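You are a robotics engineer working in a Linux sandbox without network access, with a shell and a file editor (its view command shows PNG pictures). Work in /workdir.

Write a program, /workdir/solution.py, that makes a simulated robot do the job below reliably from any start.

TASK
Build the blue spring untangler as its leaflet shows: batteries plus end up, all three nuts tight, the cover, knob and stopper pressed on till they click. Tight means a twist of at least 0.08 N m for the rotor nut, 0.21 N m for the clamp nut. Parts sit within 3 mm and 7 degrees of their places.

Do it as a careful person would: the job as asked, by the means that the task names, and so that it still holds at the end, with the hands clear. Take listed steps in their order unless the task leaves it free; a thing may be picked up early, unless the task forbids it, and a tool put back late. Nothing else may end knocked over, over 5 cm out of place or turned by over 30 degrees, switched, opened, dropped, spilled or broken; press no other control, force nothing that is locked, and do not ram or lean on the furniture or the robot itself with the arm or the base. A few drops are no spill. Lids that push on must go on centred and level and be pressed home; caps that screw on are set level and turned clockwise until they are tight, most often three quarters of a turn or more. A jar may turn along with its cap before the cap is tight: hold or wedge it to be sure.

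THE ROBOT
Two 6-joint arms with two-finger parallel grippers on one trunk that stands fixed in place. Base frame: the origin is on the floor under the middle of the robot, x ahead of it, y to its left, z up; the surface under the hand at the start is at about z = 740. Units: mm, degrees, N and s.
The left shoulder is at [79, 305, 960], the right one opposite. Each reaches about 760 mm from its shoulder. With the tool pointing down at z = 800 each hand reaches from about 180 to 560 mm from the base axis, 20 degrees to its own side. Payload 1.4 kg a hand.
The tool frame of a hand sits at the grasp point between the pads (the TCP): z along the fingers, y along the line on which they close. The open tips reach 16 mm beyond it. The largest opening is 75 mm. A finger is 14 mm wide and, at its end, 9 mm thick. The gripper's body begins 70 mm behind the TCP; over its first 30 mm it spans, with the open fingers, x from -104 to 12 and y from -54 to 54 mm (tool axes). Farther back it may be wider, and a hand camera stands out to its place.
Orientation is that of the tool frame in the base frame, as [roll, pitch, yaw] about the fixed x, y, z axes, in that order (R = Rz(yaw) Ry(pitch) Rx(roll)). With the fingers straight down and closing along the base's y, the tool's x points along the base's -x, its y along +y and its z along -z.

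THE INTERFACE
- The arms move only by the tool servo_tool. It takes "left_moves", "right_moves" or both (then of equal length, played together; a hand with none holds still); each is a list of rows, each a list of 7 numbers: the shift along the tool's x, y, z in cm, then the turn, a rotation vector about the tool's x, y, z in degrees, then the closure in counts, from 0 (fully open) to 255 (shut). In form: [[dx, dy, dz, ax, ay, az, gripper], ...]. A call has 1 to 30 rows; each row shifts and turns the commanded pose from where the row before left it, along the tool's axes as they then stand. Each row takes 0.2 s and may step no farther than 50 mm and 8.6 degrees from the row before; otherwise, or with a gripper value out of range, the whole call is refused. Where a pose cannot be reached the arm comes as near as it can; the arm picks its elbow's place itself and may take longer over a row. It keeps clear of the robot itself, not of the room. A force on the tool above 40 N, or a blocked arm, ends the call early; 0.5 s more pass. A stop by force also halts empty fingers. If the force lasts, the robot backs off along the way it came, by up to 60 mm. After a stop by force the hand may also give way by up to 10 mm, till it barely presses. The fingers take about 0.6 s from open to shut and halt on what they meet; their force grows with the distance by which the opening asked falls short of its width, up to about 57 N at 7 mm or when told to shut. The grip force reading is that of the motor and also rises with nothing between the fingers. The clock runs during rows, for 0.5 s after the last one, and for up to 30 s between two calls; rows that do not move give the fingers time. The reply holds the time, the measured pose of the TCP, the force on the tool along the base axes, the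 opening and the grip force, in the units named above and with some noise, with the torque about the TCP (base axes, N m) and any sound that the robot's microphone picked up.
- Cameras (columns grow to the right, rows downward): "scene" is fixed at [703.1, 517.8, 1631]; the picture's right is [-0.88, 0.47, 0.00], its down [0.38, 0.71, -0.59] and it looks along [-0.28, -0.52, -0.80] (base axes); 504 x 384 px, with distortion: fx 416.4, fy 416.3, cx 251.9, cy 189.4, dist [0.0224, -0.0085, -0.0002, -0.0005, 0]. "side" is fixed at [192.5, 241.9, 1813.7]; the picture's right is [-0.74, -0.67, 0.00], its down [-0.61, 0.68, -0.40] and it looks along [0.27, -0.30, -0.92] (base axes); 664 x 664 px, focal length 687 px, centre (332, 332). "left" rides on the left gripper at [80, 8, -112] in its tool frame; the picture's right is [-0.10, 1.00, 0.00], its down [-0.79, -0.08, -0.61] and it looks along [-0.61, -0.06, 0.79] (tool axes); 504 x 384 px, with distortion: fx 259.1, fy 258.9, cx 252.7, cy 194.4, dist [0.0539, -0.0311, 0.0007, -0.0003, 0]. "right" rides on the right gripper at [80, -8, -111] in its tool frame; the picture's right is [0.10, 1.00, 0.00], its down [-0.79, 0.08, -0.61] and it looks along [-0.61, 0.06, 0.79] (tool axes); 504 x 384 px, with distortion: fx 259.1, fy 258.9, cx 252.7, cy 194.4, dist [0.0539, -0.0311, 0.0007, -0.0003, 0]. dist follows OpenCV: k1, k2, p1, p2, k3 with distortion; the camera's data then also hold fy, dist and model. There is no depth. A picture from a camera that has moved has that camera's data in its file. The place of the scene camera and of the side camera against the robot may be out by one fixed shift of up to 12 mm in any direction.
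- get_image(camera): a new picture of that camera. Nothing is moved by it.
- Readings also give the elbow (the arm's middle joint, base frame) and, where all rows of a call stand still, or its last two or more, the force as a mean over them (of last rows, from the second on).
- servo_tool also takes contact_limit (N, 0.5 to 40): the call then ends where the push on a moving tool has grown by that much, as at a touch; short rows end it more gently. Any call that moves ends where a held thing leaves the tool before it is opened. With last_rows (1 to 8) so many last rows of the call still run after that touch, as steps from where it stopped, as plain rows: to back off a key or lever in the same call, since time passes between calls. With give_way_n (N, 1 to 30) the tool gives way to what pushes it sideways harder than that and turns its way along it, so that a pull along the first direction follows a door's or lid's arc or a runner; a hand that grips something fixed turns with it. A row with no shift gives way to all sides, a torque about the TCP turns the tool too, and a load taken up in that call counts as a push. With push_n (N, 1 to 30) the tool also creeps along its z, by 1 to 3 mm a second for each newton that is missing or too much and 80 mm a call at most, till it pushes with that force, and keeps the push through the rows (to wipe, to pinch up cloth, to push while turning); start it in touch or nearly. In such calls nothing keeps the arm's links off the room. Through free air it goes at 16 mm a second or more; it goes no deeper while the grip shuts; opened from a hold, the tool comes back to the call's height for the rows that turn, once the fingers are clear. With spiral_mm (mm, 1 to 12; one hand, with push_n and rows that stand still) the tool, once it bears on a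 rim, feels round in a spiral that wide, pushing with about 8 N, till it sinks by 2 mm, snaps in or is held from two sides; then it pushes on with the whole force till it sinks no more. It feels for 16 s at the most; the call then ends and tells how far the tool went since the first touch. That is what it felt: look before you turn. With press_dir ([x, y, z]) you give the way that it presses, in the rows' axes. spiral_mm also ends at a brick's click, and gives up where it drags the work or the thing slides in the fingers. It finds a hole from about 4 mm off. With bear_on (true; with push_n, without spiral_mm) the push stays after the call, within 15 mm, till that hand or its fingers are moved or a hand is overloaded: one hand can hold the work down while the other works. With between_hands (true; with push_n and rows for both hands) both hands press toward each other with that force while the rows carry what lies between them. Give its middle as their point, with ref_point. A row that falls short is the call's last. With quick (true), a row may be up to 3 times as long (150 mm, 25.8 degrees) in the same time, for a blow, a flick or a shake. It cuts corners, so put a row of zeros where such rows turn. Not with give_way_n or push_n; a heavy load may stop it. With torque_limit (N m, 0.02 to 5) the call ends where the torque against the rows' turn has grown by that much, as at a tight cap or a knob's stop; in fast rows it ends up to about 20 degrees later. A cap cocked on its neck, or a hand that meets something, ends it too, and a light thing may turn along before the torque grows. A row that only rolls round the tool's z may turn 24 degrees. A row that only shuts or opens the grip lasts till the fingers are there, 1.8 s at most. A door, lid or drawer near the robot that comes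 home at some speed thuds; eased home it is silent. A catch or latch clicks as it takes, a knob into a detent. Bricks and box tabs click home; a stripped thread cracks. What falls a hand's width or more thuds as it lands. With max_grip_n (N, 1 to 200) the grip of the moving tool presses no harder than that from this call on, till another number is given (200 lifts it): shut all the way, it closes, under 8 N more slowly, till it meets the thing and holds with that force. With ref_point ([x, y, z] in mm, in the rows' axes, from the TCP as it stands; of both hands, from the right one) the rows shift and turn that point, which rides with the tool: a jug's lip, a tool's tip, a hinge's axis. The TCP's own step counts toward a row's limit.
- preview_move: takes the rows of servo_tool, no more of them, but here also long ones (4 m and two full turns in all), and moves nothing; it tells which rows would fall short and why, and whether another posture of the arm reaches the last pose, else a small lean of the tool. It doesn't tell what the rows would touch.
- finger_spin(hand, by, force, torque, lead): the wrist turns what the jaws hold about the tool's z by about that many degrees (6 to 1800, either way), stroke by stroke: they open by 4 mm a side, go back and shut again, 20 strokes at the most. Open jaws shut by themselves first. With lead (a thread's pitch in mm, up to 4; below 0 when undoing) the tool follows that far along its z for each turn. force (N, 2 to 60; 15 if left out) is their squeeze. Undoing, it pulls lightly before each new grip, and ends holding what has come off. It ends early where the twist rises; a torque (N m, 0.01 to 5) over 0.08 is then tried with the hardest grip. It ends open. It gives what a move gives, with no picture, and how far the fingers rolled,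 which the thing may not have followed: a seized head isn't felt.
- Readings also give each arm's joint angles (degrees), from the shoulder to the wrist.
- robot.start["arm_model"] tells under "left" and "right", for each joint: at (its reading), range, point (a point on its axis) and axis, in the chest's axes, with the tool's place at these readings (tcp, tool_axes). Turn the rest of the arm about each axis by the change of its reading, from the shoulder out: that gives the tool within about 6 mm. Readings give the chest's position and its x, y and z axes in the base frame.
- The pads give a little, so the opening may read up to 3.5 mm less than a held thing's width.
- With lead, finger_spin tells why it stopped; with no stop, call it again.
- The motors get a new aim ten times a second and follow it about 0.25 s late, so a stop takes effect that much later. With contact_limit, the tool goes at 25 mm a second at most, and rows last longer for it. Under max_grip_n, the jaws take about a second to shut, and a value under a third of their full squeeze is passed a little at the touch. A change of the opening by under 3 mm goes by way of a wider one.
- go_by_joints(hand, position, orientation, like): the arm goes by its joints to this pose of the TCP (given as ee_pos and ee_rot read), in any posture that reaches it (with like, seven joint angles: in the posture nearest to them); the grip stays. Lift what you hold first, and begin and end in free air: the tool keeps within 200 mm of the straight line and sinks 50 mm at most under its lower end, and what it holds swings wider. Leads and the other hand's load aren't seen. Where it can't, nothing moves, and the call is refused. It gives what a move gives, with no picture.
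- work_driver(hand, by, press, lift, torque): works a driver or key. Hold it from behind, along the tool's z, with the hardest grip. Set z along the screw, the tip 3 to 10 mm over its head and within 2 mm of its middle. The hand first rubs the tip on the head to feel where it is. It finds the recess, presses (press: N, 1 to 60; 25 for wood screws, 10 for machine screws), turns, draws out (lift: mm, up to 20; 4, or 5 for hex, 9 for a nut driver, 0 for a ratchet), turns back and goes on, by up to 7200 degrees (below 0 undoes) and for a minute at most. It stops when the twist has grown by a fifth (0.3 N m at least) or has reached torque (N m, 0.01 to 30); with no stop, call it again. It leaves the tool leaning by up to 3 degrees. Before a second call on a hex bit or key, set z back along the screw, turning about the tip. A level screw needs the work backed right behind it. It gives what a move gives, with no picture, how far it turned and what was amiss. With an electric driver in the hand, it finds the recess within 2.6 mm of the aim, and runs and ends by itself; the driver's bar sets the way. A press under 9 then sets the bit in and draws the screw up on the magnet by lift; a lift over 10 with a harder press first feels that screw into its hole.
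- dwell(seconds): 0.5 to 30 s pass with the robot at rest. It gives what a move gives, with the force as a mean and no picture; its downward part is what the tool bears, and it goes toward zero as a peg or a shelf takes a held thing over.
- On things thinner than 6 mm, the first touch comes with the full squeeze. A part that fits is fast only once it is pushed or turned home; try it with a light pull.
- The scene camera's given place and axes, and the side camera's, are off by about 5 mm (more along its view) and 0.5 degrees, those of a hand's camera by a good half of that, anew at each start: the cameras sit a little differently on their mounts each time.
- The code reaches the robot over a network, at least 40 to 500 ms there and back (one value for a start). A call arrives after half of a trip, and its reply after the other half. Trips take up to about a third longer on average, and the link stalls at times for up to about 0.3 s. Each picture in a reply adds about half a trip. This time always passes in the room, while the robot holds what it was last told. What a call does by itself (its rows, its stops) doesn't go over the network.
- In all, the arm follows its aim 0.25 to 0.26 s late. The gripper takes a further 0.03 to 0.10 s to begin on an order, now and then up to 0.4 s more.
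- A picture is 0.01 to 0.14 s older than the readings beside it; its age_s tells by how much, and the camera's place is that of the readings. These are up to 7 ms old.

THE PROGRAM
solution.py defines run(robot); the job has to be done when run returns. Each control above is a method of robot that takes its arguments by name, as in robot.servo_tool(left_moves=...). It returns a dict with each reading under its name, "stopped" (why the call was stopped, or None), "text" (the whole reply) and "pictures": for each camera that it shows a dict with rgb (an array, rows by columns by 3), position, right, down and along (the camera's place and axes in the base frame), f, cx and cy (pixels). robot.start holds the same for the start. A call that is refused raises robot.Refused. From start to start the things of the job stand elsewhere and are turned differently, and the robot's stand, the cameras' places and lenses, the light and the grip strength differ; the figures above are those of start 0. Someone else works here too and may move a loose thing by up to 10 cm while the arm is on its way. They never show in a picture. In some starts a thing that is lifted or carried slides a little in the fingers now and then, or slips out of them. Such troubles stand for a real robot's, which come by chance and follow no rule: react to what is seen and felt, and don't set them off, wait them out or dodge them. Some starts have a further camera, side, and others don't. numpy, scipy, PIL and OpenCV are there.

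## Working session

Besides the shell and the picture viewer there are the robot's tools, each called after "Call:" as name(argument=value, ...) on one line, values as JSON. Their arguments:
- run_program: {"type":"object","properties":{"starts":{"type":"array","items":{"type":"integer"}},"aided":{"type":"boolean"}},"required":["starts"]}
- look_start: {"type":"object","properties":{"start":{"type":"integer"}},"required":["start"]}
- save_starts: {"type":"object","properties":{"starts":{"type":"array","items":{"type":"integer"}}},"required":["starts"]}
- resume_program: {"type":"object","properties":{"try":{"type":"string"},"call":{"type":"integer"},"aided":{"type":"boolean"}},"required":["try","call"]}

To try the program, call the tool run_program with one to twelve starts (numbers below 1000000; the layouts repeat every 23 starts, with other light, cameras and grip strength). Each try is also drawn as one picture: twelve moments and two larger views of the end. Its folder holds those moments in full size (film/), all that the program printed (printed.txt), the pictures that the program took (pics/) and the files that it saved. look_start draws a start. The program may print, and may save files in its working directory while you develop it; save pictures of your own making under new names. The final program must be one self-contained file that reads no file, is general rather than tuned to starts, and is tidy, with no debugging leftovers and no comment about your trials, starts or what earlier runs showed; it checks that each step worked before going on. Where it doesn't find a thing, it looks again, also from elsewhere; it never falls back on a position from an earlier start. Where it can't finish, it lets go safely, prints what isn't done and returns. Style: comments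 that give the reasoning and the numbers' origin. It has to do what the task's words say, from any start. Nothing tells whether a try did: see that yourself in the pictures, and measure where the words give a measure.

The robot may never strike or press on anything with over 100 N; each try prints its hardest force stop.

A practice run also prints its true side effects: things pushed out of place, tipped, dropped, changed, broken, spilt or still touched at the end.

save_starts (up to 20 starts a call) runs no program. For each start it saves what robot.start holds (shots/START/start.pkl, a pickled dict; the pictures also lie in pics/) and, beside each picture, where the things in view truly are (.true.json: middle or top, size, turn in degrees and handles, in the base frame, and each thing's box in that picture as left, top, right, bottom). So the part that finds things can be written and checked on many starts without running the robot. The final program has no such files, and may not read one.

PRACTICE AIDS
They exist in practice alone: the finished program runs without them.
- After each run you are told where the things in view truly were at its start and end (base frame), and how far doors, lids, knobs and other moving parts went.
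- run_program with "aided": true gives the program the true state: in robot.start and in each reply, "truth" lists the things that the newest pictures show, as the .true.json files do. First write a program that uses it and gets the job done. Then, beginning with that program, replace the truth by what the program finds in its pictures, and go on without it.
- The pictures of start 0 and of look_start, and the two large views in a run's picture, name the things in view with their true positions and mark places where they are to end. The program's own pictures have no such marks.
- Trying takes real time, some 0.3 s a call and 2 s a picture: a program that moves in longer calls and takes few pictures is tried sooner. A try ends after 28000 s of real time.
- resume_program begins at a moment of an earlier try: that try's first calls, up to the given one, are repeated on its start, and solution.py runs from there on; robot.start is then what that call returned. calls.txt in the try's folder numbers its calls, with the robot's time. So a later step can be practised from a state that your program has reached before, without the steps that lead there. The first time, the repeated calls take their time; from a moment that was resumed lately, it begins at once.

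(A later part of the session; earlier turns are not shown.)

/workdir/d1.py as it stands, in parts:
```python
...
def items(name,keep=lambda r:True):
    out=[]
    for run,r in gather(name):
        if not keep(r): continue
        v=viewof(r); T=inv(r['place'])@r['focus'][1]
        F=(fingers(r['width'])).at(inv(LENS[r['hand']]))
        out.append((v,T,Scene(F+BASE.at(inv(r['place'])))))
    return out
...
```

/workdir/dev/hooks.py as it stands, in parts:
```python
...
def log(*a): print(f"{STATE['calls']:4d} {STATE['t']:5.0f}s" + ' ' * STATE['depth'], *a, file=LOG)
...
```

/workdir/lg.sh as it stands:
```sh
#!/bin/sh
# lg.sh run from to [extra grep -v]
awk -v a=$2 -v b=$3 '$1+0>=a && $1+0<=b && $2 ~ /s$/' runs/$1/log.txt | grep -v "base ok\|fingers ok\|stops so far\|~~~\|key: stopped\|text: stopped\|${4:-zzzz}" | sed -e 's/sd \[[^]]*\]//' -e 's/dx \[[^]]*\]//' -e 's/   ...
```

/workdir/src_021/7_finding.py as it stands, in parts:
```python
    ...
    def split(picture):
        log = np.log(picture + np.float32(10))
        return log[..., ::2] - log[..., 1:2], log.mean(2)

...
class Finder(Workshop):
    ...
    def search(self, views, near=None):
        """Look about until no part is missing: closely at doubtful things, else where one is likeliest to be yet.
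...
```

```bash
cd /workdir && for s in 138 140 147 149 160; do echo == $s; grep "SETBACK" runs/021_start$s/log.txt | cut -c1-150; done
```

```text
== 138
  26   104s   SETBACK there is no place to look from
  26   104s   SETBACK there is no place to look from
 590  1591s    SETBACK the peg is not to be made out in the hand
 625  1688s    SETBACK the right arm stays 17 mm from where it is sent
 631  1702s    SETBACK the right arm stays 33 mm from where it is sent
1058  2934s    SETBACK the right arm was stopped: stopped in row 17 (right hand): the held thing left the tool; the commanded pose is now the measured
1092  3008s    SETBACK the right arm was stopped: stopped in row 17 (right hand): the held thing left the tool; the commanded pose is now the measured
== 140
 215   582s    SETBACK the spacer is not to be made out in the hand
 314   840s    SETBACK the right arm stays 16 mm from where it is sent
 321   858s    SETBACK the right arm stays 27 mm from where it is sent
 327   871s    SETBACK the right arm stays 14 mm from where it is sent
== 147
  31   137s   SETBACK there is no place to look from
 841  2676s   SETBACK no grip on the clamp nut
== 149
 587  1518s    SETBACK the cup is not where it was
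 744  1904s   SETBACK the plate is not where it was
 978  2617s    SETBACK the fingers did not close right on the clamp nut
 994  2660s    SETBACK the right arm was stopped: stopped in row 13 (right hand): the held thing left the tool; the commanded pose is now the measured
== 160
  27   110s   SETBACK there is no place to look from
  27   110s   SETBACK there is no place to look from
```

```bash
cd /workdir && ./lg.sh 021_start155 695 716 "travel\|park\|settle"; ./lg.sh 021_start155 716 1262 "travel\|park\|settle\|send\|grip " | cut -c1-190 | grep -v "prove\|align"
```

```text
 695 1880s r part ok sh 0.94 pr 0.86 n 297 d 158 -> [ 19.2 -136.7 42.4] lean 0.6 yaw 102.0 | err [ 0.5 -0.3 -0.2] true tilt 0 yaw 102
 695 1880s insert plate 
 697 1893s watch 
 698 1896s align 3.0
 699 1896s l part ok sh 0.83 pr 0.63 n 157 d 306 -> [ 0.9 -1.9 179.1] lean 0.6 yaw 179.9 | err [-0.7 -0.3 -0.5] true tilt 0 yaw 179
 700 1896s r part ok sh 0.86 pr 0.73 n 299 d 157 -> [ 0.7 -1.8 178.5] lean 0.3 yaw 179.8 | err [-0.8 -0.2 -1.1] true tilt 0 yaw 179
 703 1906s align 1.5
 704 1906s l part ok sh 0.74 pr 0.57 n 164 d 311 -> [ -0.8 -0.6 146.9] lean 0.6 yaw -179.9 | err [-2.3 -1. -0.6] true tilt 1 yaw -176
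 705 1906s r part BAD sh 0.51 pr 0.43 n 293 d 157 -> [ -0.6 -1.5 146.2] lean 0.6 yaw 180.0 | err [-2. -1.8 -1.3] true tilt 1 yaw -176
 705 1906s r part ok sh 0.77 pr 0.66 n 294 d 157 -> [ 0.1 -1.3 146.6] lean 1.6 yaw -178.2 | err [-1.3 -1.5 -0.9] true tilt 1 yaw -176
 707 1910s l part ok sh 0.86 pr 0.69 n 169 d 311 -> [ 0. 0.3 147. ] lean 0.4 yaw -179.7 | err [-1.4 -0. -0.6] true tilt 1 yaw -178
 708 1910s r part ok sh 0.79 pr 0.68 n 286 d 158 -> [ -0.1 0.1 146.3] lean 0.6 yaw -179.2 | err [-1.6 -0.3 -1.3] true tilt 1 yaw -178
 709 1916s bear [ -1.2 0. 133.4] lean 0.6 yaw 179.6 w 53.4 F [2.2, 1.1, 0.8]
 710 1919s bear [ -0.4 -1.5 115.4] lean 0.2 yaw 179.1 w 53.4 F [3.6, 1.9, 1.0]
 710 1919s let_go 72.0
 712 1921s grip 72 w 72.0 force 0.1
 713 1925s confirm plate right
 714 1925s l part ok sh 0.89 pr 0.80 n 188 d 322 -> [ 0.1 -0.8 115.6] lean 0.9 yaw -179.9 | err [-1.3 0. 0. ] true tilt 0 yaw -179
 715 1925s r part ok sh 0.90 pr 0.81 n 345 d 181 -> [ -0.2 -0.5 115.5] lean 0.5 yaw -179.4 | err [-1.5 0.3 -0. ] true tilt 0 yaw -179
 715 1925s STEP 13 clamp nut cpu 270
 715 1925s do clamp nut
 715 1925s inspect clamp nut
 721 1956s plan clamp nut clamp nut clamp nut right cost 3 21/35>31/35 open 44/44 tcp [-3.8 -1.4 22. ] final True cpu 280
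 721 1956s take clamp nut 
 725 1971s r part ok sh 0.98 pr 0.87 n 127 d 186 -> [-156.3 -34.9 0.1] lean 0.1 yaw 0.2 | err [-1.3 -0.2 0.5] true tilt 0 yaw 179
 727 1975s r part ok sh 0.84 pr 0.75 n 135 d 166 -> [-156.1 -34.6 0.2] lean 0.2 yaw 0.2 | err [-1.2 -0. 0.5] true tilt 0 yaw 179
 729 1978s r part ok sh 0.88 pr 0.76 n 138 d 159 -> [-156. -34.3 0.1] lean 0.1 yaw 0.2 | err [-1. 0.3 0.5] true tilt 0 yaw 179
 732 1985s r part ok sh 0.84 pr 0.76 n 113 d 159 -> [-155.3 -33.6 46.6] lean 1.5 yaw 0.6 | err [-1.1 -0.9 0.9] true tilt 2 yaw -180
 732 1985s insert clamp nut 
 733 1993s watch 
 735 1998s l part ok sh 0.71 pr 0.67 n 38 d 309 -> [ 0.1 44.8 175.6] lean 0.1 yaw 10.1 | err [ 0.4 -1.3 -0.1] true tilt 1 yaw -169
 736 1998s r part ok sh 0.90 pr 0.83 n 113 d 158 -> [ -0.2 44.6 175.7] lean 0.1 yaw 10.1 | err [ 0. -1.4 0.1] true tilt 1 yaw -169
 738 2003s l part ok sh 0.77 pr 0.70 n 36 d 316 -> [ 0.2 44.7 148.8] lean 0.2 yaw 9.9 | err [-0.6 -0.3 0.2] true tilt 1 yaw -169
 739 2003s r part ok sh 0.89 pr 0.82 n 114 d 158 -> [ 0.2 44.1 148.9] lean 0.3 yaw 9.9 | err [-0.6 -0.9 0.3] true tilt 1 yaw -169
 740 2008s bear [ -0.5 44.7 132.4] lean 0.8 yaw 10.0 w 26.3 F [-4.2, -2.2, -1.9]
 741 2010s bear [ -0.2 43.9 131.5] lean 0.4 yaw 9.9 w 26.3 F [0.0, 0.2, 2.0]
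 741 2010s let_go 44.0
 744 2017s confirm clamp nut right
 745 2017s l part ok sh 0.88 pr 0.81 n 74 d 322 -> [ 1.4 43.8 132. ] lean 0.8 yaw 9.9 | err [ 0.7 -2.3 -0.6] true tilt 0 yaw -168
 746 2017s r part ok sh 0.90 pr 0.85 n 128 d 181 -> [ 0.6 44.7 132.2] lean 0.5 yaw 9.9 | err [-0.1 -1.3 -0.5] true tilt 0 yaw -168
 746 2017s screw clamp nut
 746 2017s swing clamp nut right 430.0>340.0 open 38.0 tilt 46 cpu 287
 750 2030s r part ok sh 0.83 pr 0.74 n 136 d 173 -> [ 0. 45. 132.] lean 0.2 yaw -0.0 | err [-0.6 -0.9 -0.6] true tilt 0 yaw -168
 753 2038s measure height 7.59 base -0.1
 754 2038s r part ok sh 0.96 pr 0.93 n 129 d 157 -> [ -0.1 44.9 132.5] lean 0.1 yaw -0.0 | err [-0.3 -0.8 -0.1] true tilt 0 yaw -168
 757 2046s measure height 8.12 base 0.1
 757 2046s run_down 0.5
 770 2102s r part ok sh 0.91 pr 0.88 n 128 d 157 -> [ -0.1 44.9 130.7] lean 0.2 yaw -0.0 | err [-0.4 -0.7 0.1] true tilt 0 yaw 19
 770 2102s measure height 6.29 base 0.1
 784 2160s r part ok sh 0.91 pr 0.88 n 131 d 156 -> [ -0.1 45. 128.9] lean 0.2 yaw -0.0 | err [-0.3 -0.4 0.3] true tilt 0 yaw -154
 786 2165s measure height 4.49 base 0.1
 803 2230s r part ok sh 0.95 pr 0.91 n 129 d 158 -> [ -0.1 44.9 127.1] lean 0.2 yaw -0.0 | err [-0.3 -0.3 0.5] true tilt 0 yaw 27
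 803 2230s measure height 2.69 base 0.0
 815 2277s r part ok sh 0.87 pr 0.83 n 125 d 157 -> [ -0.1 44.9 125.6] lean 0.2 yaw 0.0 | err [-0. -0.5 -0.1] true tilt 0 yaw -62
 817 2282s measure height 1.15 base 0.1
 824 2310s r part ok sh 0.87 pr 0.83 n 99 d 157 -> [ -0.1 45.1 123.4] lean 0.2 yaw -0.0 | err [ 0. -0.9 -1.2] true tilt 0 yaw 28
 824 2310s measure height -0.95 base -0.1
 826 2316s STEP 14 clamp nut cpu 295
 826 2316s do clamp nut
 826 2316s inspect clamp nut
 831 2341s plan clamp nut clamp nut clamp nut right cost 2 40/30>21/30 open 44/44 tcp [-2.3 -1.9 22. ] final True cpu 306
 831 2341s take clamp nut 
 836 2359s r part ok sh 0.99 pr 0.89 n 125 d 186 -> [-96.5 182.1 0.3] lean 0.2 yaw -1.5 | err [0.4 0.9 0.7] true tilt 0 yaw 50
 838 2363s r part ok sh 0.88 pr 0.77 n 134 d 167 -> [-97. 182.1 0.3] lean 0.3 yaw -1.5 | err [0. 1. 0.7] true tilt 0 yaw 50
 840 2367s r part ok sh 0.82 pr 0.72 n 136 d 159 -> [-97.7 182. 0.6] lean 0.5 yaw -1.5 | err [-0.3 1. 1. ] true tilt 0 yaw 50
 843 2373s r part ok sh 0.78 pr 0.74 n 122 d 158 -> [-99.5 180.9 43.7] lean 1.0 yaw -1.1 | err [0.9 1. 1.1] true tilt 0 yaw 51
 843 2373s insert clamp nut 
 844 2381s watch 
 846 2387s l part ok sh 0.80 pr 0.74 n 30 d 306 -> [ 2. -43.1 185.1] lean 1.1 yaw -20.1 | err [ 0.9 -0.3 0.5] true tilt 1 yaw 32
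 847 2387s r part ok sh 0.79 pr 0.74 n 119 d 158 -> [ 1. -43.7 184.1] lean 0.3 yaw -20.5 | err [ 0.2 -0.8 -0.6] true tilt 1 yaw 32
 849 2392s l part ok sh 0.71 pr 0.64 n 38 d 315 -> [ -0.3 -44.9 145.8] lean 0.3 yaw -20.1 | err [1. 0.1 0.2] true tilt 1 yaw 32
 850 2392s r part ok sh 0.80 pr 0.74 n 121 d 158 -> [ -0.6 -45.5 144.7] lean 0.7 yaw -20.1 | err [ 0.6 -0.5 -0.9] true tilt 1 yaw 32
 851 2398s bear [ -1.2 -44.9 131.4] lean 0.9 yaw -20.0 w 26.2 F [-1.2, -1.1, -1.1]
 852 2400s bear [ -1.5 -45. 130.5] lean 0.7 yaw -20.3 w 26.2 F [-3.1, -0.2, 1.9]
 852 2400s let_go 44.0
 855 2406s confirm clamp nut right
 856 2406s l part ok sh 0.91 pr 0.80 n 75 d 319 -> [ -0.4 -45.3 132.3] lean 0.9 yaw -20.4 | err [ 0.7 0.5 -0.3] true tilt 0 yaw 32
 857 2406s r part ok sh 0.90 pr 0.83 n 128 d 181 -> [ -0.6 -45.4 132. ] lean 1.1 yaw -20.4 | err [ 0.3 0.2 -0.6] true tilt 0 yaw 32
 857 2406s screw clamp nut
 857 2406s swing clamp nut right 425.0>335.0 open 38.0 tilt 40 cpu 316
 861 2420s r part ok sh 0.92 pr 0.82 n 135 d 177 -> [ -0. -45. 131.4] lean 0.1 yaw 0.0 | err [ 0.6 0.3 -1.3] true tilt 0 yaw 32
 863 2426s measure height 6.96 base 0.1
 864 2426s r part ok sh 0.96 pr 0.91 n 130 d 159 -> [ -0.1 -45. 132.1] lean 0.3 yaw -0.0 | err [ 1. 1. -0.6] true tilt 0 yaw 32
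 866 2430s measure height 7.66 base -0.3
 866 2430s run_down -0.6
 881 2487s r part ok sh 0.72 pr 0.70 n 137 d 157 -> [ -0.1 -45. 130.3] lean 0.0 yaw 0.0 | err [ 1. 0.6 -0.3] true tilt 0 yaw -146
 883 2491s measure height 5.95 base -0.3
 896 2544s r part ok sh 0.83 pr 0.79 n 135 d 158 -> [ -0. -45.1 128.4] lean 0.1 yaw 0.0 | err [ 0.8 0.9 -0.2] true tilt 0 yaw 44
 898 2548s measure height 3.98 base -0.4
 913 2606s r part ok sh 0.78 pr 0.75 n 135 d 158 -> [ -0. -45.2 127.4] lean 0.1 yaw -0.0 | err [ 0.7 0.7 -0.2] true tilt 0 yaw 124
 913 2606s measure height 3.02 base -0.4
 925 2653s r part ok sh 0.73 pr 0.70 n 136 d 157 -> [ 0. -45.1 126.6] lean 0.0 yaw -0.0 | err [ 0.7 0.5 -1. ] true tilt 0 yaw -19
 925 2653s measure height 2.21 base -0.4
 935 2690s r part ok sh 0.81 pr 0.78 n 134 d 158 -> [ -0.1 -45.1 126.6] lean 0.2 yaw -0.0 | err [ 0.4 0.6 -1. ] true tilt 0 yaw -36
 935 2690s measure height 2.22 base -0.4
 935 2690s SETBACK the clamp nut does not run down
 935 2690s recover
 939 2699s screw clamp nut
 939 2699s swing clamp nut right 405.0>335.0 open 38.0 tilt 35 cpu 325
 942 2711s r part ok sh 0.84 pr 0.74 n 132 d 180 -> [ 0.1 -45. 125.6] lean 0.2 yaw -0.0 | err [-0.6 0.6 -2. ] true tilt 0 yaw -36
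 944 2716s measure height 1.24 base -0.0
 945 2716s r part ok sh 0.82 pr 0.78 n 137 d 159 -> [ -0.1 -45.1 125.6] lean 0.2 yaw -0.0 | err [ 0.4 1. -2. ] true tilt 0 yaw -36
 947 2721s measure height 1.24 base -0.6
 947 2721s run_down -0.6
 954 2746s r part ok sh 0.73 pr 0.71 n 139 d 155 -> [ 0.1 -44.9 126. ] lean 0.2 yaw -0.0 | err [-0.3 0.2 -1.6] true tilt 0 yaw -41
 956 2751s measure height 1.63 base 0.2
 956 2751s tighten
 976 2786s r part ok sh 0.72 pr 0.69 n 135 d 158 -> [ -0.2 -45.1 125.9] lean 0.3 yaw -0.0 | err [ 0.3 0.3 -1.8] true tilt 0 yaw -64
 976 2786s measure height 1.47 base -0.5
 997 2823s r part ok sh 0.75 pr 0.72 n 139 d 155 -> [ 0. -45. 125.8] lean 0.4 yaw -0.0 | err [-0.9 -0.5 -1.8] true tilt 0 yaw -88
 999 2828s measure height 1.43 base 0.4
1019 2863s r part ok sh 0.72 pr 0.70 n 136 d 156 -> [ 0. -45. 125.9] lean 0.3 yaw -0.0 | err [-1.1 -0.6 -0.7] true tilt 0 yaw -116
1019 2863s measure height 1.51 base 0.5
1040 2900s r part ok sh 0.78 pr 0.74 n 135 d 157 -> [ -0. -45.1 125.8] lean 0.4 yaw -0.0 | err [-1.1 -0.8 -0.9] true tilt 0 yaw -147
1040 2900s measure height 1.37 base 0.3
1061 2937s r part ok sh 0.73 pr 0.70 n 134 d 161 -> [ -0.1 -45.1 125.4] lean 0.2 yaw -0.0 | err [-0.2 0. -1.2] true tilt 0 yaw -177
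1063 2941s measure height 1.03 base -0.4
1083 2977s r part ok sh 0.71 pr 0.68 n 133 d 154 -> [ -0. -45. 125.1] lean 0.4 yaw -0.0 | err [-1.2 -1. -1.5] true tilt 0 yaw 153
1085 2981s measure height 0.72 base 0.4
1105 3016s r part ok sh 0.68 pr 0.65 n 130 d 158 -> [ 0. -45. 125.1] lean 0.3 yaw -0.0 | err [-0.9 -1. -1.5] true tilt 0 yaw 123
1105 3016s measure height 0.69 base 0.1
1126 3054s r part ok sh 0.71 pr 0.67 n 130 d 156 -> [ 0. -45. 125.] lean 0.4 yaw -0.0 | err [-1.3 -1.1 -1.6] true tilt 0 yaw 92
1126 3054s measure height 0.65 base 0.3
1126 3054s SETBACK the clamp nut does not get tight
1126 3054s recover
1130 3063s screw clamp nut
1130 3063s swing clamp nut right 430.0>340.0 open 38.0 tilt 46 cpu 334
1133 3074s r part ok sh 0.82 pr 0.71 n 115 d 175 -> [ 0.1 45.1 123.8] lean 0.3 yaw -0.0 | err [-0.7 0.1 -0.8] true tilt 1 yaw 31
1137 3085s measure height -0.59 base 0.1
1138 3085s r part ok sh 0.86 pr 0.83 n 101 d 157 -> [ -0.2 45.2 124. ] lean 0.3 yaw -0.0 | err [-0.6 0.1 -0.6] true tilt 1 yaw 31
1138 3085s measure height -0.42 base 0.4
1138 3085s run_down -0.6
1138 3085s tighten
1158 3120s r part ok sh 0.86 pr 0.82 n 103 d 156 -> [ -0.1 45.1 124.1] lean 0.3 yaw -0.0 | err [-0.3 0. -0.6] true tilt 1 yaw 31
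1158 3120s measure height -0.33 base 0.3
1160 3126s screw clamp nut
1160 3126s swing clamp nut right 380.0>320.0 open 44.0 tilt 46 cpu 338
1163 3133s r part ok sh 0.75 pr 0.69 n 133 d 174 -> [ 0. -45.1 125.1] lean 0.2 yaw 0.0 | err [-0.5 -0.4 -1.5] true tilt 0 yaw 94
1165 3138s measure height 0.74 base 0.4
1166 3138s r part ok sh 0.88 pr 0.85 n 123 d 156 -> [ -0.1 -45.1 125.2] lean 0.2 yaw 0.0 | err [-0.9 -0.4 -1.4] true tilt 0 yaw 94
1166 3138s measure height 0.84 base 0.5
1166 3138s run_down -0.6
1176 3173s r part ok sh 0.87 pr 0.85 n 120 d 157 -> [ -0. -45.3 125.1] lean 0.2 yaw -0.0 | err [-0.9 -1.1 -0.5] true tilt 0 yaw -53
1178 3178s measure height 0.75 base 0.6
1178 3178s tighten
1198 3213s r part ok sh 0.92 pr 0.88 n 123 d 156 -> [ -0. -45. 125.] lean 0.2 yaw 0.0 | err [-0.1 -0.7 -0.6] true tilt 0 yaw -81
1198 3213s measure height 0.64 base 0.7
1219 3250s r part ok sh 0.89 pr 0.86 n 118 d 157 -> [ -0. -45.1 125.1] lean 0.3 yaw 0.0 | err [-0.2 -0.8 -0.5] true tilt 0 yaw -109
1221 3255s measure height 0.72 base 0.7
1241 3290s r part ok sh 0.78 pr 0.75 n 121 d 157 -> [ 0.1 -45. 125. ] lean 0.3 yaw -0.0 | err [-0.1 -0.8 -0.7] true tilt 0 yaw -136
1241 3290s measure height 0.56 base 0.8
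1258 3320s r part ok sh 0.84 pr 0.81 n 120 d 157 -> [ -0.1 -45.1 125. ] lean 0.3 yaw 0.0 | err [-0.5 -0.9 -0.6] true tilt 0 yaw -152
1258 3320s measure height 0.58 base 0.8
1260 3327s STEP 15 hopper cpu 343
1260 3327s do hopper
1260 3327s inspect hopper
```

```bash
cd /workdir && cat > nt.py <<'EOF'
import re,glob,sys,math
for r in sorted(glob.glob('runs/018*')+glob.glob('runs/02[1-9]*')):
    L=open(r+'/log.txt').read().split('\n'); nuts={}; cur=None; span=90; strokes=0; kind=None; last=None
    for l in L:
        m=re.search(r'swing (\w+ nut) \w+ ([\d.]+)>([\d.]+)',l)
        if m: kind=m[1]; span=float(m[2])-float(m[3]); cur=None; pc=int(l.split()[0])
        if re.search(r' (STEP|recover)',l): kind=None
        m=re.search(r'part (?:ok|BAD) .*-> \[ *(\S+) +(\S+) +([\d.]+) *\].*err \[ *\S+ +\S+ +([-\d.]+) *\] true tilt \d+ yaw (\S+)',l)
        if m and kind:
            key=kind[0]+('+' if float(m[2])>20 else '-' if float(m[2])<-20 else ''); z=float(m[3]); tz=z-float(m[4]); yaw=float(m[5]); pitch=1 if kind[0]=='r' else 1.25
            n=nuts.setdefault(key,dict(yaw=yaw,tot=0,z0=tz,rows=[],zs=[]))
            d=(n['yaw']-yaw)%360; d=d-360 if d>345 else d
            exp=(n['z0']-tz)/pitch*360-n['tot']
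            d+=360*max(round((exp-d)/360),0) if abs(d)>4 or exp>300 else 0
            n['tot']+=d; n['yaw']=yaw; n['rows'].append((n['tot']*pitch/360,z,tz))
    print(r[5:])
    for k,n in nuts.items():
        seat=74.7 if k=='r' else 124.4
        print('  ',k,f"z0 {n['z0']:.1f}",' '.join(f"{a:.2f}({z-seat+a:.1f})" for a,z,tz in n['rows'][1:]),f"end {n['rows'][-1][2]:.1f}")
EOF
python3 nt.py | cut -c1-230
```

```text
018_start116
   r z0 81.0 0.00(6.2) 0.55(5.2) 3.11(6.1) 4.47(6.2) 5.36(6.1) 5.97(6.2) 6.00(6.1) 6.00(6.1) end 75.0
   c+ z0 132.6 0.00(7.8) 1.86(7.8) 3.74(7.7) 5.61(7.9) 6.86(8.1) 7.80(7.5) 7.79(8.0) 7.79(8.5) 7.80(8.5) 7.80(8.6) end 124.6
   c- z0 132.6 0.00(7.8) 1.85(8.3) 3.70(8.2) 5.57(8.2) 7.06(8.2) 7.27(8.3) 7.34(8.2) 7.43(8.1) 7.49(8.4) end 124.7
018_start118
   r z0 81.0 0.00(6.2) 0.61(5.1) 3.15(6.2) 3.71(5.2) 5.46(6.2) 5.98(6.2) 5.98(6.1) 6.00(6.1) end 75.0
   c+ z0 132.6 0.00(8.1) 1.85(8.0) 3.73(8.0) 5.60(8.1) 6.85(8.1) 7.79(7.3) 7.78(8.1) 7.78(8.4) 7.78(8.3) 7.78(8.4) end 124.6
   c- z0 132.7 0.00(6.4) 1.86(6.4) 3.71(6.3) 5.26(6.4) 6.20(6.4) 7.09(6.7) 7.18(7.0) 7.26(6.8) 7.35(7.2) 7.44(6.9) 7.50(7.0) end 124.6
018_start120
   r z0 81.0 0.00(6.3) 0.64(5.3) 3.28(6.2) 4.80(6.0) 5.61(6.2) 5.99(6.2) 5.99(6.2) 5.99(6.2) end 75.0
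   c+ z0 132.6 0.00(7.8) 1.87(7.9) 3.75(7.8) 5.62(7.7) 6.92(7.8) 7.58(7.3) 7.58(7.5) 7.58(7.3) 7.58(7.9) 7.58(8.0) 7.63(8.0) end 124.7
   c- z0 132.6 0.00(6.7) 1.88(6.9) 3.75(7.0) 5.61(6.7) 6.49(6.8) 7.43(7.3) 7.56(7.1) 7.61(7.8) end 124.7
018_start122
   r z0 81.0 0.00(6.4) 0.64(5.3) 3.27(6.4) 4.89(6.4) 5.69(6.3) 5.99(6.3) 6.00(6.2) 6.00(6.3) end 75.0
   c+ z0 132.7 0.00(7.8) 1.87(7.8) 3.73(7.8) 5.59(7.8) 6.81(7.9) 8.68(9.0) 8.68(8.9) 8.68(9.2) 8.73(9.0) 8.79(9.2) 8.83(9.3) end 124.7
   c- z0 132.6 0.00(7.9) 1.85(7.9) 3.72(7.9) 5.59(8.0) 6.84(7.9) 7.60(7.9) 7.60(8.0) 7.64(8.0) 7.64(8.1) 7.64(8.1) 7.64(8.0) 7.64(8.0) end 124.6
018_start125
   r z0 81.0 0.00(6.3) 0.55(5.3) 1.76(5.1) 1.76(5.7) 1.76(5.2) 4.20(6.0) 4.20(6.1) 4.84(5.9) 4.84(6.1) 5.30(5.8) 5.29(6.2) 5.64(6.1) end 76.0
   c+ z0 132.6 0.00(7.9) 1.84(7.8) 3.69(7.9) 5.57(8.0) 6.82(7.9) 7.76(7.8) 7.76(7.9) 7.76(7.9) 7.75(8.0) 7.75(7.9) end 124.6
   c- z0 132.6 0.00(7.0) 1.67(7.1) 3.35(7.4) 5.01(7.2) 5.01(5.9) 7.09(7.2) 7.29(7.3) 7.39(7.5) 7.48(7.4) 7.50(7.4) end 124.6
018_start127
   r z0 81.0 0.00(6.3) 1.48(6.2) 2.97(6.2) 4.47(6.1) 5.23(6.2) 5.96(6.1) 5.96(6.1) 6.01(6.1) 6.01(6.1) end 75.0
   c+ z0 132.6 0.00(7.0) 1.65(7.1) 3.29(7.0) 4.95(7.2) 6.20(7.0) 6.62(6.9) 6.62(7.1) 6.62(7.1) 7.02(7.1) 7.14(7.3) 7.25(7.0) 7.35(7.4) 7.45(7.0) 7.49(7.1) end 124.6
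   c- z0 132.6 0.00(6.6) 1.66(7.0) 3.29(7.1) 4.96(7.2) 4.96(6.1) 7.04(7.1) 7.71(7.2) 7.77(7.3) 7.78(7.2) 7.77(6.9) 7.77(7.2) 7.77(7.2) end 124.6
018_start128
   r z0 81.0 0.00(6.4) 0.63(5.3) 3.25(6.3) 4.84(6.2) 5.65(6.3) 5.99(6.3) 5.99(6.3) 6.00(6.3) end 75.0
   c+ z0 132.6 0.00(8.0) 1.66(8.1) 3.32(8.0) 4.97(8.1) 6.62(7.9) 7.44(7.9) 7.44(7.7) 7.44(7.8) 7.52(7.8) 7.58(8.1) end 124.6
   c- z0 132.6 0.00(8.1) 1.86(8.1) 3.74(8.0) 5.61(8.0) 6.86(8.2) 7.60(8.0) 7.62(8.1) 7.65(8.2) end 124.7
018_start129
   r z0 81.0 0.00(6.2) 0.57(5.2) 2.02(6.2) 2.02(6.1) 2.60(5.1) 4.88(6.3) 5.66(6.1) 5.98(6.1) 6.00(6.1) end 75.0
   c+ z0 132.6 0.00(7.4) 1.66(7.5) 3.33(7.4) 4.99(7.4) 4.98(6.3) 7.05(7.5) 7.05(7.9) 7.05(7.7) 7.39(7.9) 7.48(7.6) 7.53(7.6) 7.55(7.7) end 124.6
   c- z0 132.6 0.00(7.5) 1.64(7.5) 3.30(7.6) 4.97(7.5) 6.64(7.3) 7.47(7.6) 7.65(7.5) 7.70(7.7) 7.71(7.7) end 124.6
018_start132
   r z0 81.0 0.00(6.3) 0.53(5.2) 3.09(6.2) 3.64(5.1) 4.94(6.0) 4.95(6.9) 4.95(6.3) 5.11(6.0) 5.10(7.0) 5.10(6.1) 5.39(6.0) 5.38(6.9) 5.38(6.1) 5.97(6.2) 5.97(6.2) 5.98(6.4) 5.98(6.2) 5.99(6.2) 5.99(6.2) end 75.0
   c+ z0 132.7 0.00(7.9) 1.85(8.1) 3.68(8.0) 5.55(7.9) 6.80(7.9) 7.74(7.9) 7.74(7.9) 7.74(8.0) 7.74(8.1) 7.75(8.0) end 124.6
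   c- z0 132.6 0.00(7.8) 1.87(8.0) 3.74(7.8) 5.59(7.8) 6.78(7.7) 7.30(7.8) 7.39(7.9) 7.48(7.8) 7.50(7.9) end 124.6
018_start133
   r z0 81.0 0.00(6.3) 0.57(5.3) 3.14(6.2) 3.63(5.1) 5.43(6.2) 5.99(6.2) 5.99(6.2) 6.00(6.2) end 75.0
   c+ z0 132.6 0.00(7.8) 1.86(7.8) 3.71(7.7) 5.56(7.8) 6.80(7.7) 7.42(7.7) 7.42(7.2) 7.42(7.4) 7.57(7.6) 7.58(7.5) end 124.6
   c- z0 132.6 0.00(7.3) 1.66(7.3) 3.33(7.2) 5.00(7.3) 5.00(6.0) 7.08(7.3) 7.58(7.4) 7.60(7.3) 7.65(7.2) end 124.6
018_start136
   r z0 81.0 0.00(6.3) 0.59(5.3) 3.19(6.3) 3.78(5.3) 4.54(5.3) 6.00(6.3) 6.00(6.2) 6.00(6.2) end 75.0
021_start138
   r z0 81.0 0.00(6.2) 0.60(5.2) 3.15(6.2) 3.71(5.3) 5.49(6.2) 5.96(6.2) 6.00(6.2) 6.00(6.1) end 75.0
   c+ z0 132.6 0.00(7.6) 1.64(7.7) 3.30(7.3) 4.97(7.4) 4.97(6.4) 7.05(7.5) 7.05(7.8) 7.05(7.4) 7.35(7.5) 7.45(7.5) 7.55(7.5) end 124.6
   c- z0 132.6 0.00(7.7) 1.66(7.9) 3.33(7.7) 5.00(7.7) 6.67(7.8) 7.50(7.8) 7.67(8.0) 7.71(7.7) end 124.6
021_start140
   r z0 81.0 0.00(6.2) 0.53(5.1) 3.06(6.3) 3.60(5.3) 5.48(6.2) 5.98(6.2) 5.98(6.2) 6.01(6.2) end 75.0
   c+ z0 132.6 0.00(7.2) 1.65(7.3) 3.32(7.3) 4.98(7.5) 4.98(6.1) 7.06(7.4) 7.06(7.3) 7.06(7.2) 7.40(7.4) 7.48(7.3) 7.56(7.3) end 124.7
   c- z0 132.6 0.00(7.0) 1.64(7.2) 3.30(7.3) 4.96(7.3) 4.95(6.1) 7.04(7.0) 7.65(7.3) 7.65(7.2) 7.69(6.8) end 124.6
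021_start142
   r z0 81.0 0.00(6.6) 0.63(5.6) 3.27(6.5) 4.89(6.5) 5.71(6.3) 5.97(6.3) 6.00(6.3) end 75.0
   c+ z0 132.6 0.00(7.8) 1.86(7.9) 3.73(7.8) 5.61(7.9) 6.86(7.7) 7.17(7.5) 7.17(7.6) 7.17(7.6) 7.43(7.9) 7.50(7.8) 7.56(7.7) end 124.6
   c- z0 132.6 0.00(7.5) 1.86(7.5) 3.70(7.5) 5.56(7.5) 6.81(7.6) 7.60(7.7) 7.64(7.7) 7.69(7.7) end 124.6
021_start146
   r z0 81.0 0.00(6.3) 0.53(5.2) 3.02(6.2) 3.52(5.2) 5.40(6.1) 5.96(6.1) 5.97(6.1) 6.00(6.1) end 75.0
   c+ z0 132.6 0.00(8.1) 1.86(8.2) 3.69(8.1) 5.55(8.1) 7.11(8.1) 7.73(7.4) 7.73(7.8) 7.73(8.1) 7.73(8.0) 7.74(8.0) end 124.6
   c- z0 132.6 0.00(7.1) 1.84(7.1) 3.69(7.2) 5.56(7.2) 6.50(7.1) 7.19(7.0) 7.29(7.3) 7.37(7.0) 7.44(7.2) 7.50(7.2) end 124.6
021_start147
   r z0 81.0 0.00(6.3) 0.63(5.4) 3.22(6.3) 4.81(6.3) 5.59(6.3) 5.96(6.3) 5.98(6.3) 6.00(6.3) end 75.0
   c+ z0 132.6 0.00(8.0) 1.65(8.0) 3.32(8.0) 4.98(8.1) 6.65(7.9) 7.48(7.7) 7.48(7.7) 7.48(8.0) 7.53(8.1) 7.58(8.1) 7.62(7.9) end 124.7
   c- z0 132.6 0.00(7.9) 1.86(8.1) 3.74(7.9) 5.61(8.0) 6.85(8.2) 7.55(8.1) 7.57(8.1) 7.61(8.1) end 124.6
021_start148
   r z0 81.0 0.00(6.3) 0.52(5.3) 3.05(6.2) 3.55(5.3) 5.44(6.2) 5.97(6.2) 5.97(6.2) 5.99(6.2) end 75.0
   c+ z0 132.6 0.00(7.6) 1.84(7.5) 3.72(7.6) 5.59(7.6) 6.84(7.5) 6.84(7.4) 6.84(7.4) 7.26(7.7) 7.36(7.7) 7.45(7.7) 7.50(7.8) end 124.6
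   c- z0 132.6 0.00(7.5) 1.62(7.3) 3.28(7.5) 4.95(7.4) 6.61(7.3) 7.45(7.2) 7.67(7.6) 7.74(7.6) end 124.7
021_start149
   r z0 81.0 0.00(6.2) 0.55(5.2) 3.15(6.1) 3.56(5.2) 5.31(6.2) 5.97(6.1) 5.98(6.2) 6.00(6.2) end 75.0
   c+ z0 132.6 0.00(7.6) 1.66(7.7) 3.33(7.7) 5.00(7.9) 6.66(7.9) 7.50(7.7) 7.50(7.7) 7.50(7.8) 7.51(7.7) 7.59(7.9) 7.61(7.9) end 124.6
   c- z0 132.6 0.00(8.2) 1.66(8.1) 3.33(8.0) 4.99(8.1) 6.66(8.2) 7.49(8.3) 7.55(8.0) 7.55(7.7) 7.56(7.7) 7.60(7.9) end 124.6
021_start153
   r z0 81.0 0.00(6.6) 0.61(5.4) 3.23(6.4) 4.86(6.4) 5.66(6.4) 5.98(6.3) 5.99(6.3) 6.00(6.2) end 75.0
   c+ z0 132.6 0.00(8.0) 1.64(8.1) 3.31(8.1) 4.97(8.2) 6.64(8.1) 7.48(8.1) 7.48(7.9) 7.48(8.1) 7.52(7.9) 7.57(8.0) 7.59(8.1) end 124.6
   c- z0 132.7 0.00(7.9) 1.88(8.0) 3.76(8.1) 5.64(8.0) 6.88(8.0) 7.56(8.2) 7.57(8.1) 7.61(8.1) end 124.7
021_start155
   r z0 81.0 0.00(6.2) 0.54(5.2) 3.12(6.2) 3.62(5.2) 5.37(6.3) 5.97(6.3) 5.98(6.3) 6.00(6.3) end 75.0
   c+ z0 132.6 0.00(8.1) 1.85(8.2) 3.70(8.2) 5.57(8.3) 7.13(8.3) 8.07(7.1) 8.06(7.5) 8.06(7.7) 8.06(7.8) end 124.7
   c- z0 132.7 0.00(7.7) 1.87(7.8) 3.71(7.7) 4.68(7.7) 5.18(7.4) 5.24(7.4) 5.24(6.4) 5.24(6.4) 5.25(6.9) 5.33(6.8) 5.42(6.8) 5.51(7.0) 5.62(7.0) 5.73(6.7) 5.83(6.5) 5.93(6.6) 6.04(6.6) 6.03(6.7) 6.03(6.8) 6.55(7.2) 6.64(7.2) 6.74(
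021_start157
   r z0 81.0 0.00(6.2) 0.54(5.2) 3.12(6.2) 3.73(5.3) 4.54(5.2) 5.97(6.3) 5.99(6.2) 6.00(6.2) end 75.0
   c+ z0 132.6 0.00(7.8) 1.85(8.0) 3.73(7.8) 5.60(7.8) 6.85(7.9) 7.78(7.6) 7.78(7.6) 7.78(7.8) 7.78(7.9) 7.78(7.9) end 124.6
   c- z0 132.7 0.00(7.4) 1.64(7.5) 3.31(7.4) 4.97(7.4) 6.22(6.9) 7.03(7.0) 7.23(7.1) 7.33(7.1) 7.42(7.1) 8.72(8.4) 8.75(8.3) end 124.6
021_start160
```

```bash
cd /workdir && ./lg.sh 021_start138 566 660 "zzz" | grep -v "prove" | cut -c1-170
```

```text
 566 1541s travel right [-17.8 49.5 70.1 41.6 12.7 36.7] miss 3.7
 568 1545s travel right [-19.3 45.2 78.7 33.6 16.3 37.3] miss 8.3
 569 1545s plan peg peg peg right cost 1 -12/15>80/15 open 24/24 tcp [ 0. 0. 38.] final True cpu 227
 569 1545s take peg 
 571 1551s settle calls 2 miss 2.6 sag [ 1. -0. -4. 3. -0. -1.]
 571 1551s travel right [-17.9 45.2 71.5 43. 0.8 5.3] miss 2.6
 572 1551s r part ok sh 0.90 pr 0.87 n 39 d 223 -> [ -3.4 -301.3 0.1] lean 0.1 yaw -1.1 | err [-1.4 -6.4 0.2] true tilt 0 yaw -125
 573 1555s settle calls 1 miss 1.9 sag [ 1. -2. -3. 1. -0. -1.]
 574 1555s r part ok sh 1.00 pr 0.96 n 49 d 185 -> [ -3.3 -301.4 0.2] lean 0.3 yaw -1.1 | err [-1.3 -6.3 0.3] true tilt 0 yaw -125
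 575 1558s settle calls 1 miss 1.1 sag [ 1. -1. -4. 1. -0. 0.]
 576 1558s r part ok sh 1.00 pr 0.95 n 54 d 171 -> [ -3.5 -301.5 0.3] lean 0.5 yaw -1.1 | err [-1.5 -6.4 0.4] true tilt 0 yaw -125
 577 1562s settle calls 1 miss 0.3 sag [ 1. -2. -3. 1. -1. 0.]
 578 1564s grip 0 w 7.5 force 28.4
 579 1567s settle calls 1 miss 1.5 sag [ 1. -2. -4. 2. -1. -0.]
 580 1567s r part ok sh 1.00 pr 0.97 n 38 d 171 -> [ -3.8 -301.6 44.7] lean 0.5 yaw -1.2 | err [-1.7 -5.5 0.7] true tilt 0 yaw -126
 580 1567s insert peg 
 582 1578s settle calls 2 miss 1.9 sag [ 1. -0. -10. 5. -0. 1.]
 582 1578s travel right [17. 49.2 42.3 76.3 12.7 61.3] miss 1.9
 582 1578s watch 
 583 1580s travel left [-61.2 22. 108.5 -8.5 30.9 6.7] miss 2.2
 583 1580s align 3.0
 584 1580s l part ok sh 1.00 pr 0.99 n 20 d 305 -> [ -1.3 -18.4 159.1] lean 0.6 yaw 90.3 | err [ 1.1 -2.3 0.2] true tilt 1 yaw -35
 585 1580s r part ok sh 0.88 pr 0.85 n 43 d 168 -> [ -1.8 -18.5 158.7] lean 0.3 yaw 90.3 | err [ 0.7 -2.2 -0.3] true tilt 1 yaw -35
 588 1591s settle calls 3 miss 1.3 sag [ 0. 1. -5. 1. 0. -0.]
 588 1591s align 1.5
 589 1591s l part BAD sh 0.78 pr 0.75 n 18 d 318 -> [ 1.3 -16.1 90.2] lean 0.3 yaw 90.7 | err [-0.3 -3. -0.7] true tilt 1 yaw -34
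 590 1591s SETBACK the peg is not to be made out in the hand
 590 1591s recover
 592 1600s park left 
 593 1601s put_away
 594 1606s settle calls 1 miss 4.5 sag [-0. -4. 12. -7. 1. 0.]
 595 1606s r part ok sh 1.00 pr 0.97 n 42 d 168 -> [ 4.3 -14.4 161.1] lean 1.3 yaw 90.6 | err [ 0.6 -2.2 0.1] true tilt 2 yaw -35
 595 1606s set_down 24.5
 596 1613s settle calls 1 miss 3.9 sag [-1. -3. 6. -4. 1. 0.]
 596 1613s travel right [ 41.9 28. 105.6 25.8 -2.4 -8. ] miss 3.9
 597 1613s r part ok sh 1.00 pr 0.96 n 42 d 169 -> [-172. 95.6 43.8] lean 0.8 yaw 45.0 | err [-0. -0.5 0.9] true tilt 1 yaw -81
 599 1620s settle calls 2 miss 0.4 sag [-0. 0. 1. -2. 1. 1.]
 600 1621s bear [-171.2 101.1 -0.1] lean 0.1 yaw 45.0 w 7.6 F [1.6, 0.4, 0.9]
 600 1621s let_go 24.5
 602 1624s grip 24 w 24.8 force 0.0
 603 1628s settle calls 1 miss 1.5 sag [-0. -2. -1. 1. 1. 0.]
 604 1633s park right 
 606 1638s travel right [ 20.4 0.7 98.1 50.1 -2.4 -77.5] miss 1.4
 607 1638s inspect peg
 608 1645s travel right [ 47.4 24.3 114.9 14.8 2.3 35.5] miss 3.2
 610 1652s travel right [30.7 38.1 93.7 52.2 37.6 97.5] miss 1.3
 611 1652s plan peg peg peg right cost 2 41/15>110/15 open 24/24 tcp [ 0. 0. 38.] final True cpu 244
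 611 1652s take peg 
 613 1660s settle calls 2 miss 0.5 sag [ 0. -1. -0. 0. -1. -0.]
 613 1660s travel right [ 42.2 27.6 106.2 25.6 -0.8 -2.1] miss 0.5
 614 1660s r part ok sh 1.00 pr 0.95 n 43 d 208 -> [-168.5 100.1 0. ] lean 0.0 yaw 2.0 | err [-1.8 0.9 0.1] true tilt 0 yaw -81
 615 1663s settle calls 1 miss 0.5 sag [-0. -2. 1. -0. -0. 1.]
 616 1663s r part ok sh 1.00 pr 0.94 n 49 d 185 -> [-168.6 100.1 0.1] lean 0.1 yaw 2.0 | err [-1.9 0.9 0.1] true tilt 0 yaw -81
 617 1667s settle calls 1 miss 1.0 sag [-1. -1. -1. 1. -0. 1.]
 618 1667s r part ok sh 1.00 pr 0.94 n 54 d 171 -> [-168.6 100.2 0.1] lean 0.1 yaw 2.0 | err [-1.9 0.9 0.2] true tilt 0 yaw -81
 619 1669s grip 0 w 7.4 force 44.7
 620 1673s settle calls 1 miss 1.6 sag [ 0. -1. -2. 1. -0. 0.]
 621 1673s r part ok sh 1.00 pr 0.96 n 39 d 171 -> [-169.6 99.4 45.3] lean 0.5 yaw 2.0 | err [-1.9 1.2 0.4] true tilt 1 yaw -81
 621 1673s insert peg 
 625 1688s SETBACK the right arm stays 17 mm from where it is sent
 625 1688s recover
 626 1690s park left 
 627 1690s put_away
 631 1702s SETBACK the right arm stays 33 mm from where it is sent
 631 1702s recover
 632 1703s park left 
 633 1704s put_away
 634 1708s settle calls 1 miss 2.8 sag [ -1. 2. -12. 12. 1. 1.]
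 635 1708s r part ok sh 0.92 pr 0.87 n 39 d 171 -> [ 40.7 -3.6 207.5] lean 14.6 yaw 70.8 | err [ 1.1 0.4 -0. ] true tilt 15 yaw -10
 635 1708s set_down 24.4
 636 1716s settle calls 1 miss 2.6 sag [-1. -0. -5. 5. 1. 1.]
 636 1716s travel right [ 41.7 27. 106.6 25.6 -1.1 -2.9] miss 2.6
 637 1716s r part ok sh 1.00 pr 0.96 n 39 d 171 -> [-167.4 97.4 50.7] lean 0.6 yaw 0.3 | err [-1.5 1.5 0.7] true tilt 1 yaw -80
 638 1720s settle calls 1 miss 1.1 sag [-1. -1. -2. 3. 1. 1.]
 639 1722s bear [-171.7 98.2 -0.1] lean 0.2 yaw 0.2 w 7.4 F [-0.9, -1.0, 0.8]
 639 1722s let_go 24.4
 641 1724s grip 24 w 24.4 force 0.0
 642 1728s settle calls 1 miss 1.6 sag [-0. -2. -1. 1. 1. 1.]
 643 1733s park right 
 645 1738s travel right [ 20.4 0.6 98.2 50. -2.4 -77.6] miss 2.3
 646 1738s inspect peg
 647 1743s travel right [ 41.4 27.7 108.3 20. -5.8 -20.4] miss 3.1
 649 1748s travel right [ 32.6 17. 130.9 4.9 33.9 73. ] miss 3.3
 650 1748s plan peg peg peg right cost 3 46/10>50/10 open 24/24 tcp [ 0.6 0.8 38. ] final True cpu 256
 650 1748s take peg 
 652 1756s settle calls 2 miss 1.0 sag [-1. -1. -1. 1. 0. 0.]
 652 1756s travel right [42. 31.4 99.7 33.4 -0. 3.1] miss 1.0
 653 1756s r part ok sh 1.00 pr 0.94 n 40 d 210 -> [-170.5 97.1 0. ] lean 0.0 yaw -3.3 | err [-1.3 1.3 0.1] true tilt 0 yaw -80
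 654 1760s settle calls 1 miss 2.3 sag [-1. -2. -1. 0. 0. 1.]
 655 1760s r part ok sh 1.00 pr 0.94 n 46 d 187 -> [-170.4 97.1 0.1] lean 0.0 yaw -3.3 | err [-1.3 1.3 0.1] true tilt 0 yaw -80
 656 1763s settle calls 1 miss 0.6 sag [-1. -2. -1. 1. 1. 1.]
 657 1763s r part ok sh 1.00 pr 0.94 n 51 d 172 -> [-170.4 97.2 0.2] lean 0.1 yaw -3.3 | err [-1.4 1.3 0.2] true tilt 0 yaw -80
 658 1765s grip 0 w 7.7 force 30.3
 659 1769s settle calls 1 miss 0.6 sag [-1. -2. -2. 3. 2. 2.]
 660 1769s r part ok sh 1.00 pr 0.95 n 36 d 172 -> [-169.1 96.9 44. ] lean 0.4 yaw -3.5 | err [-1.1 0.9 0. ] true tilt 0 yaw -80
 660 1769s insert peg 
```

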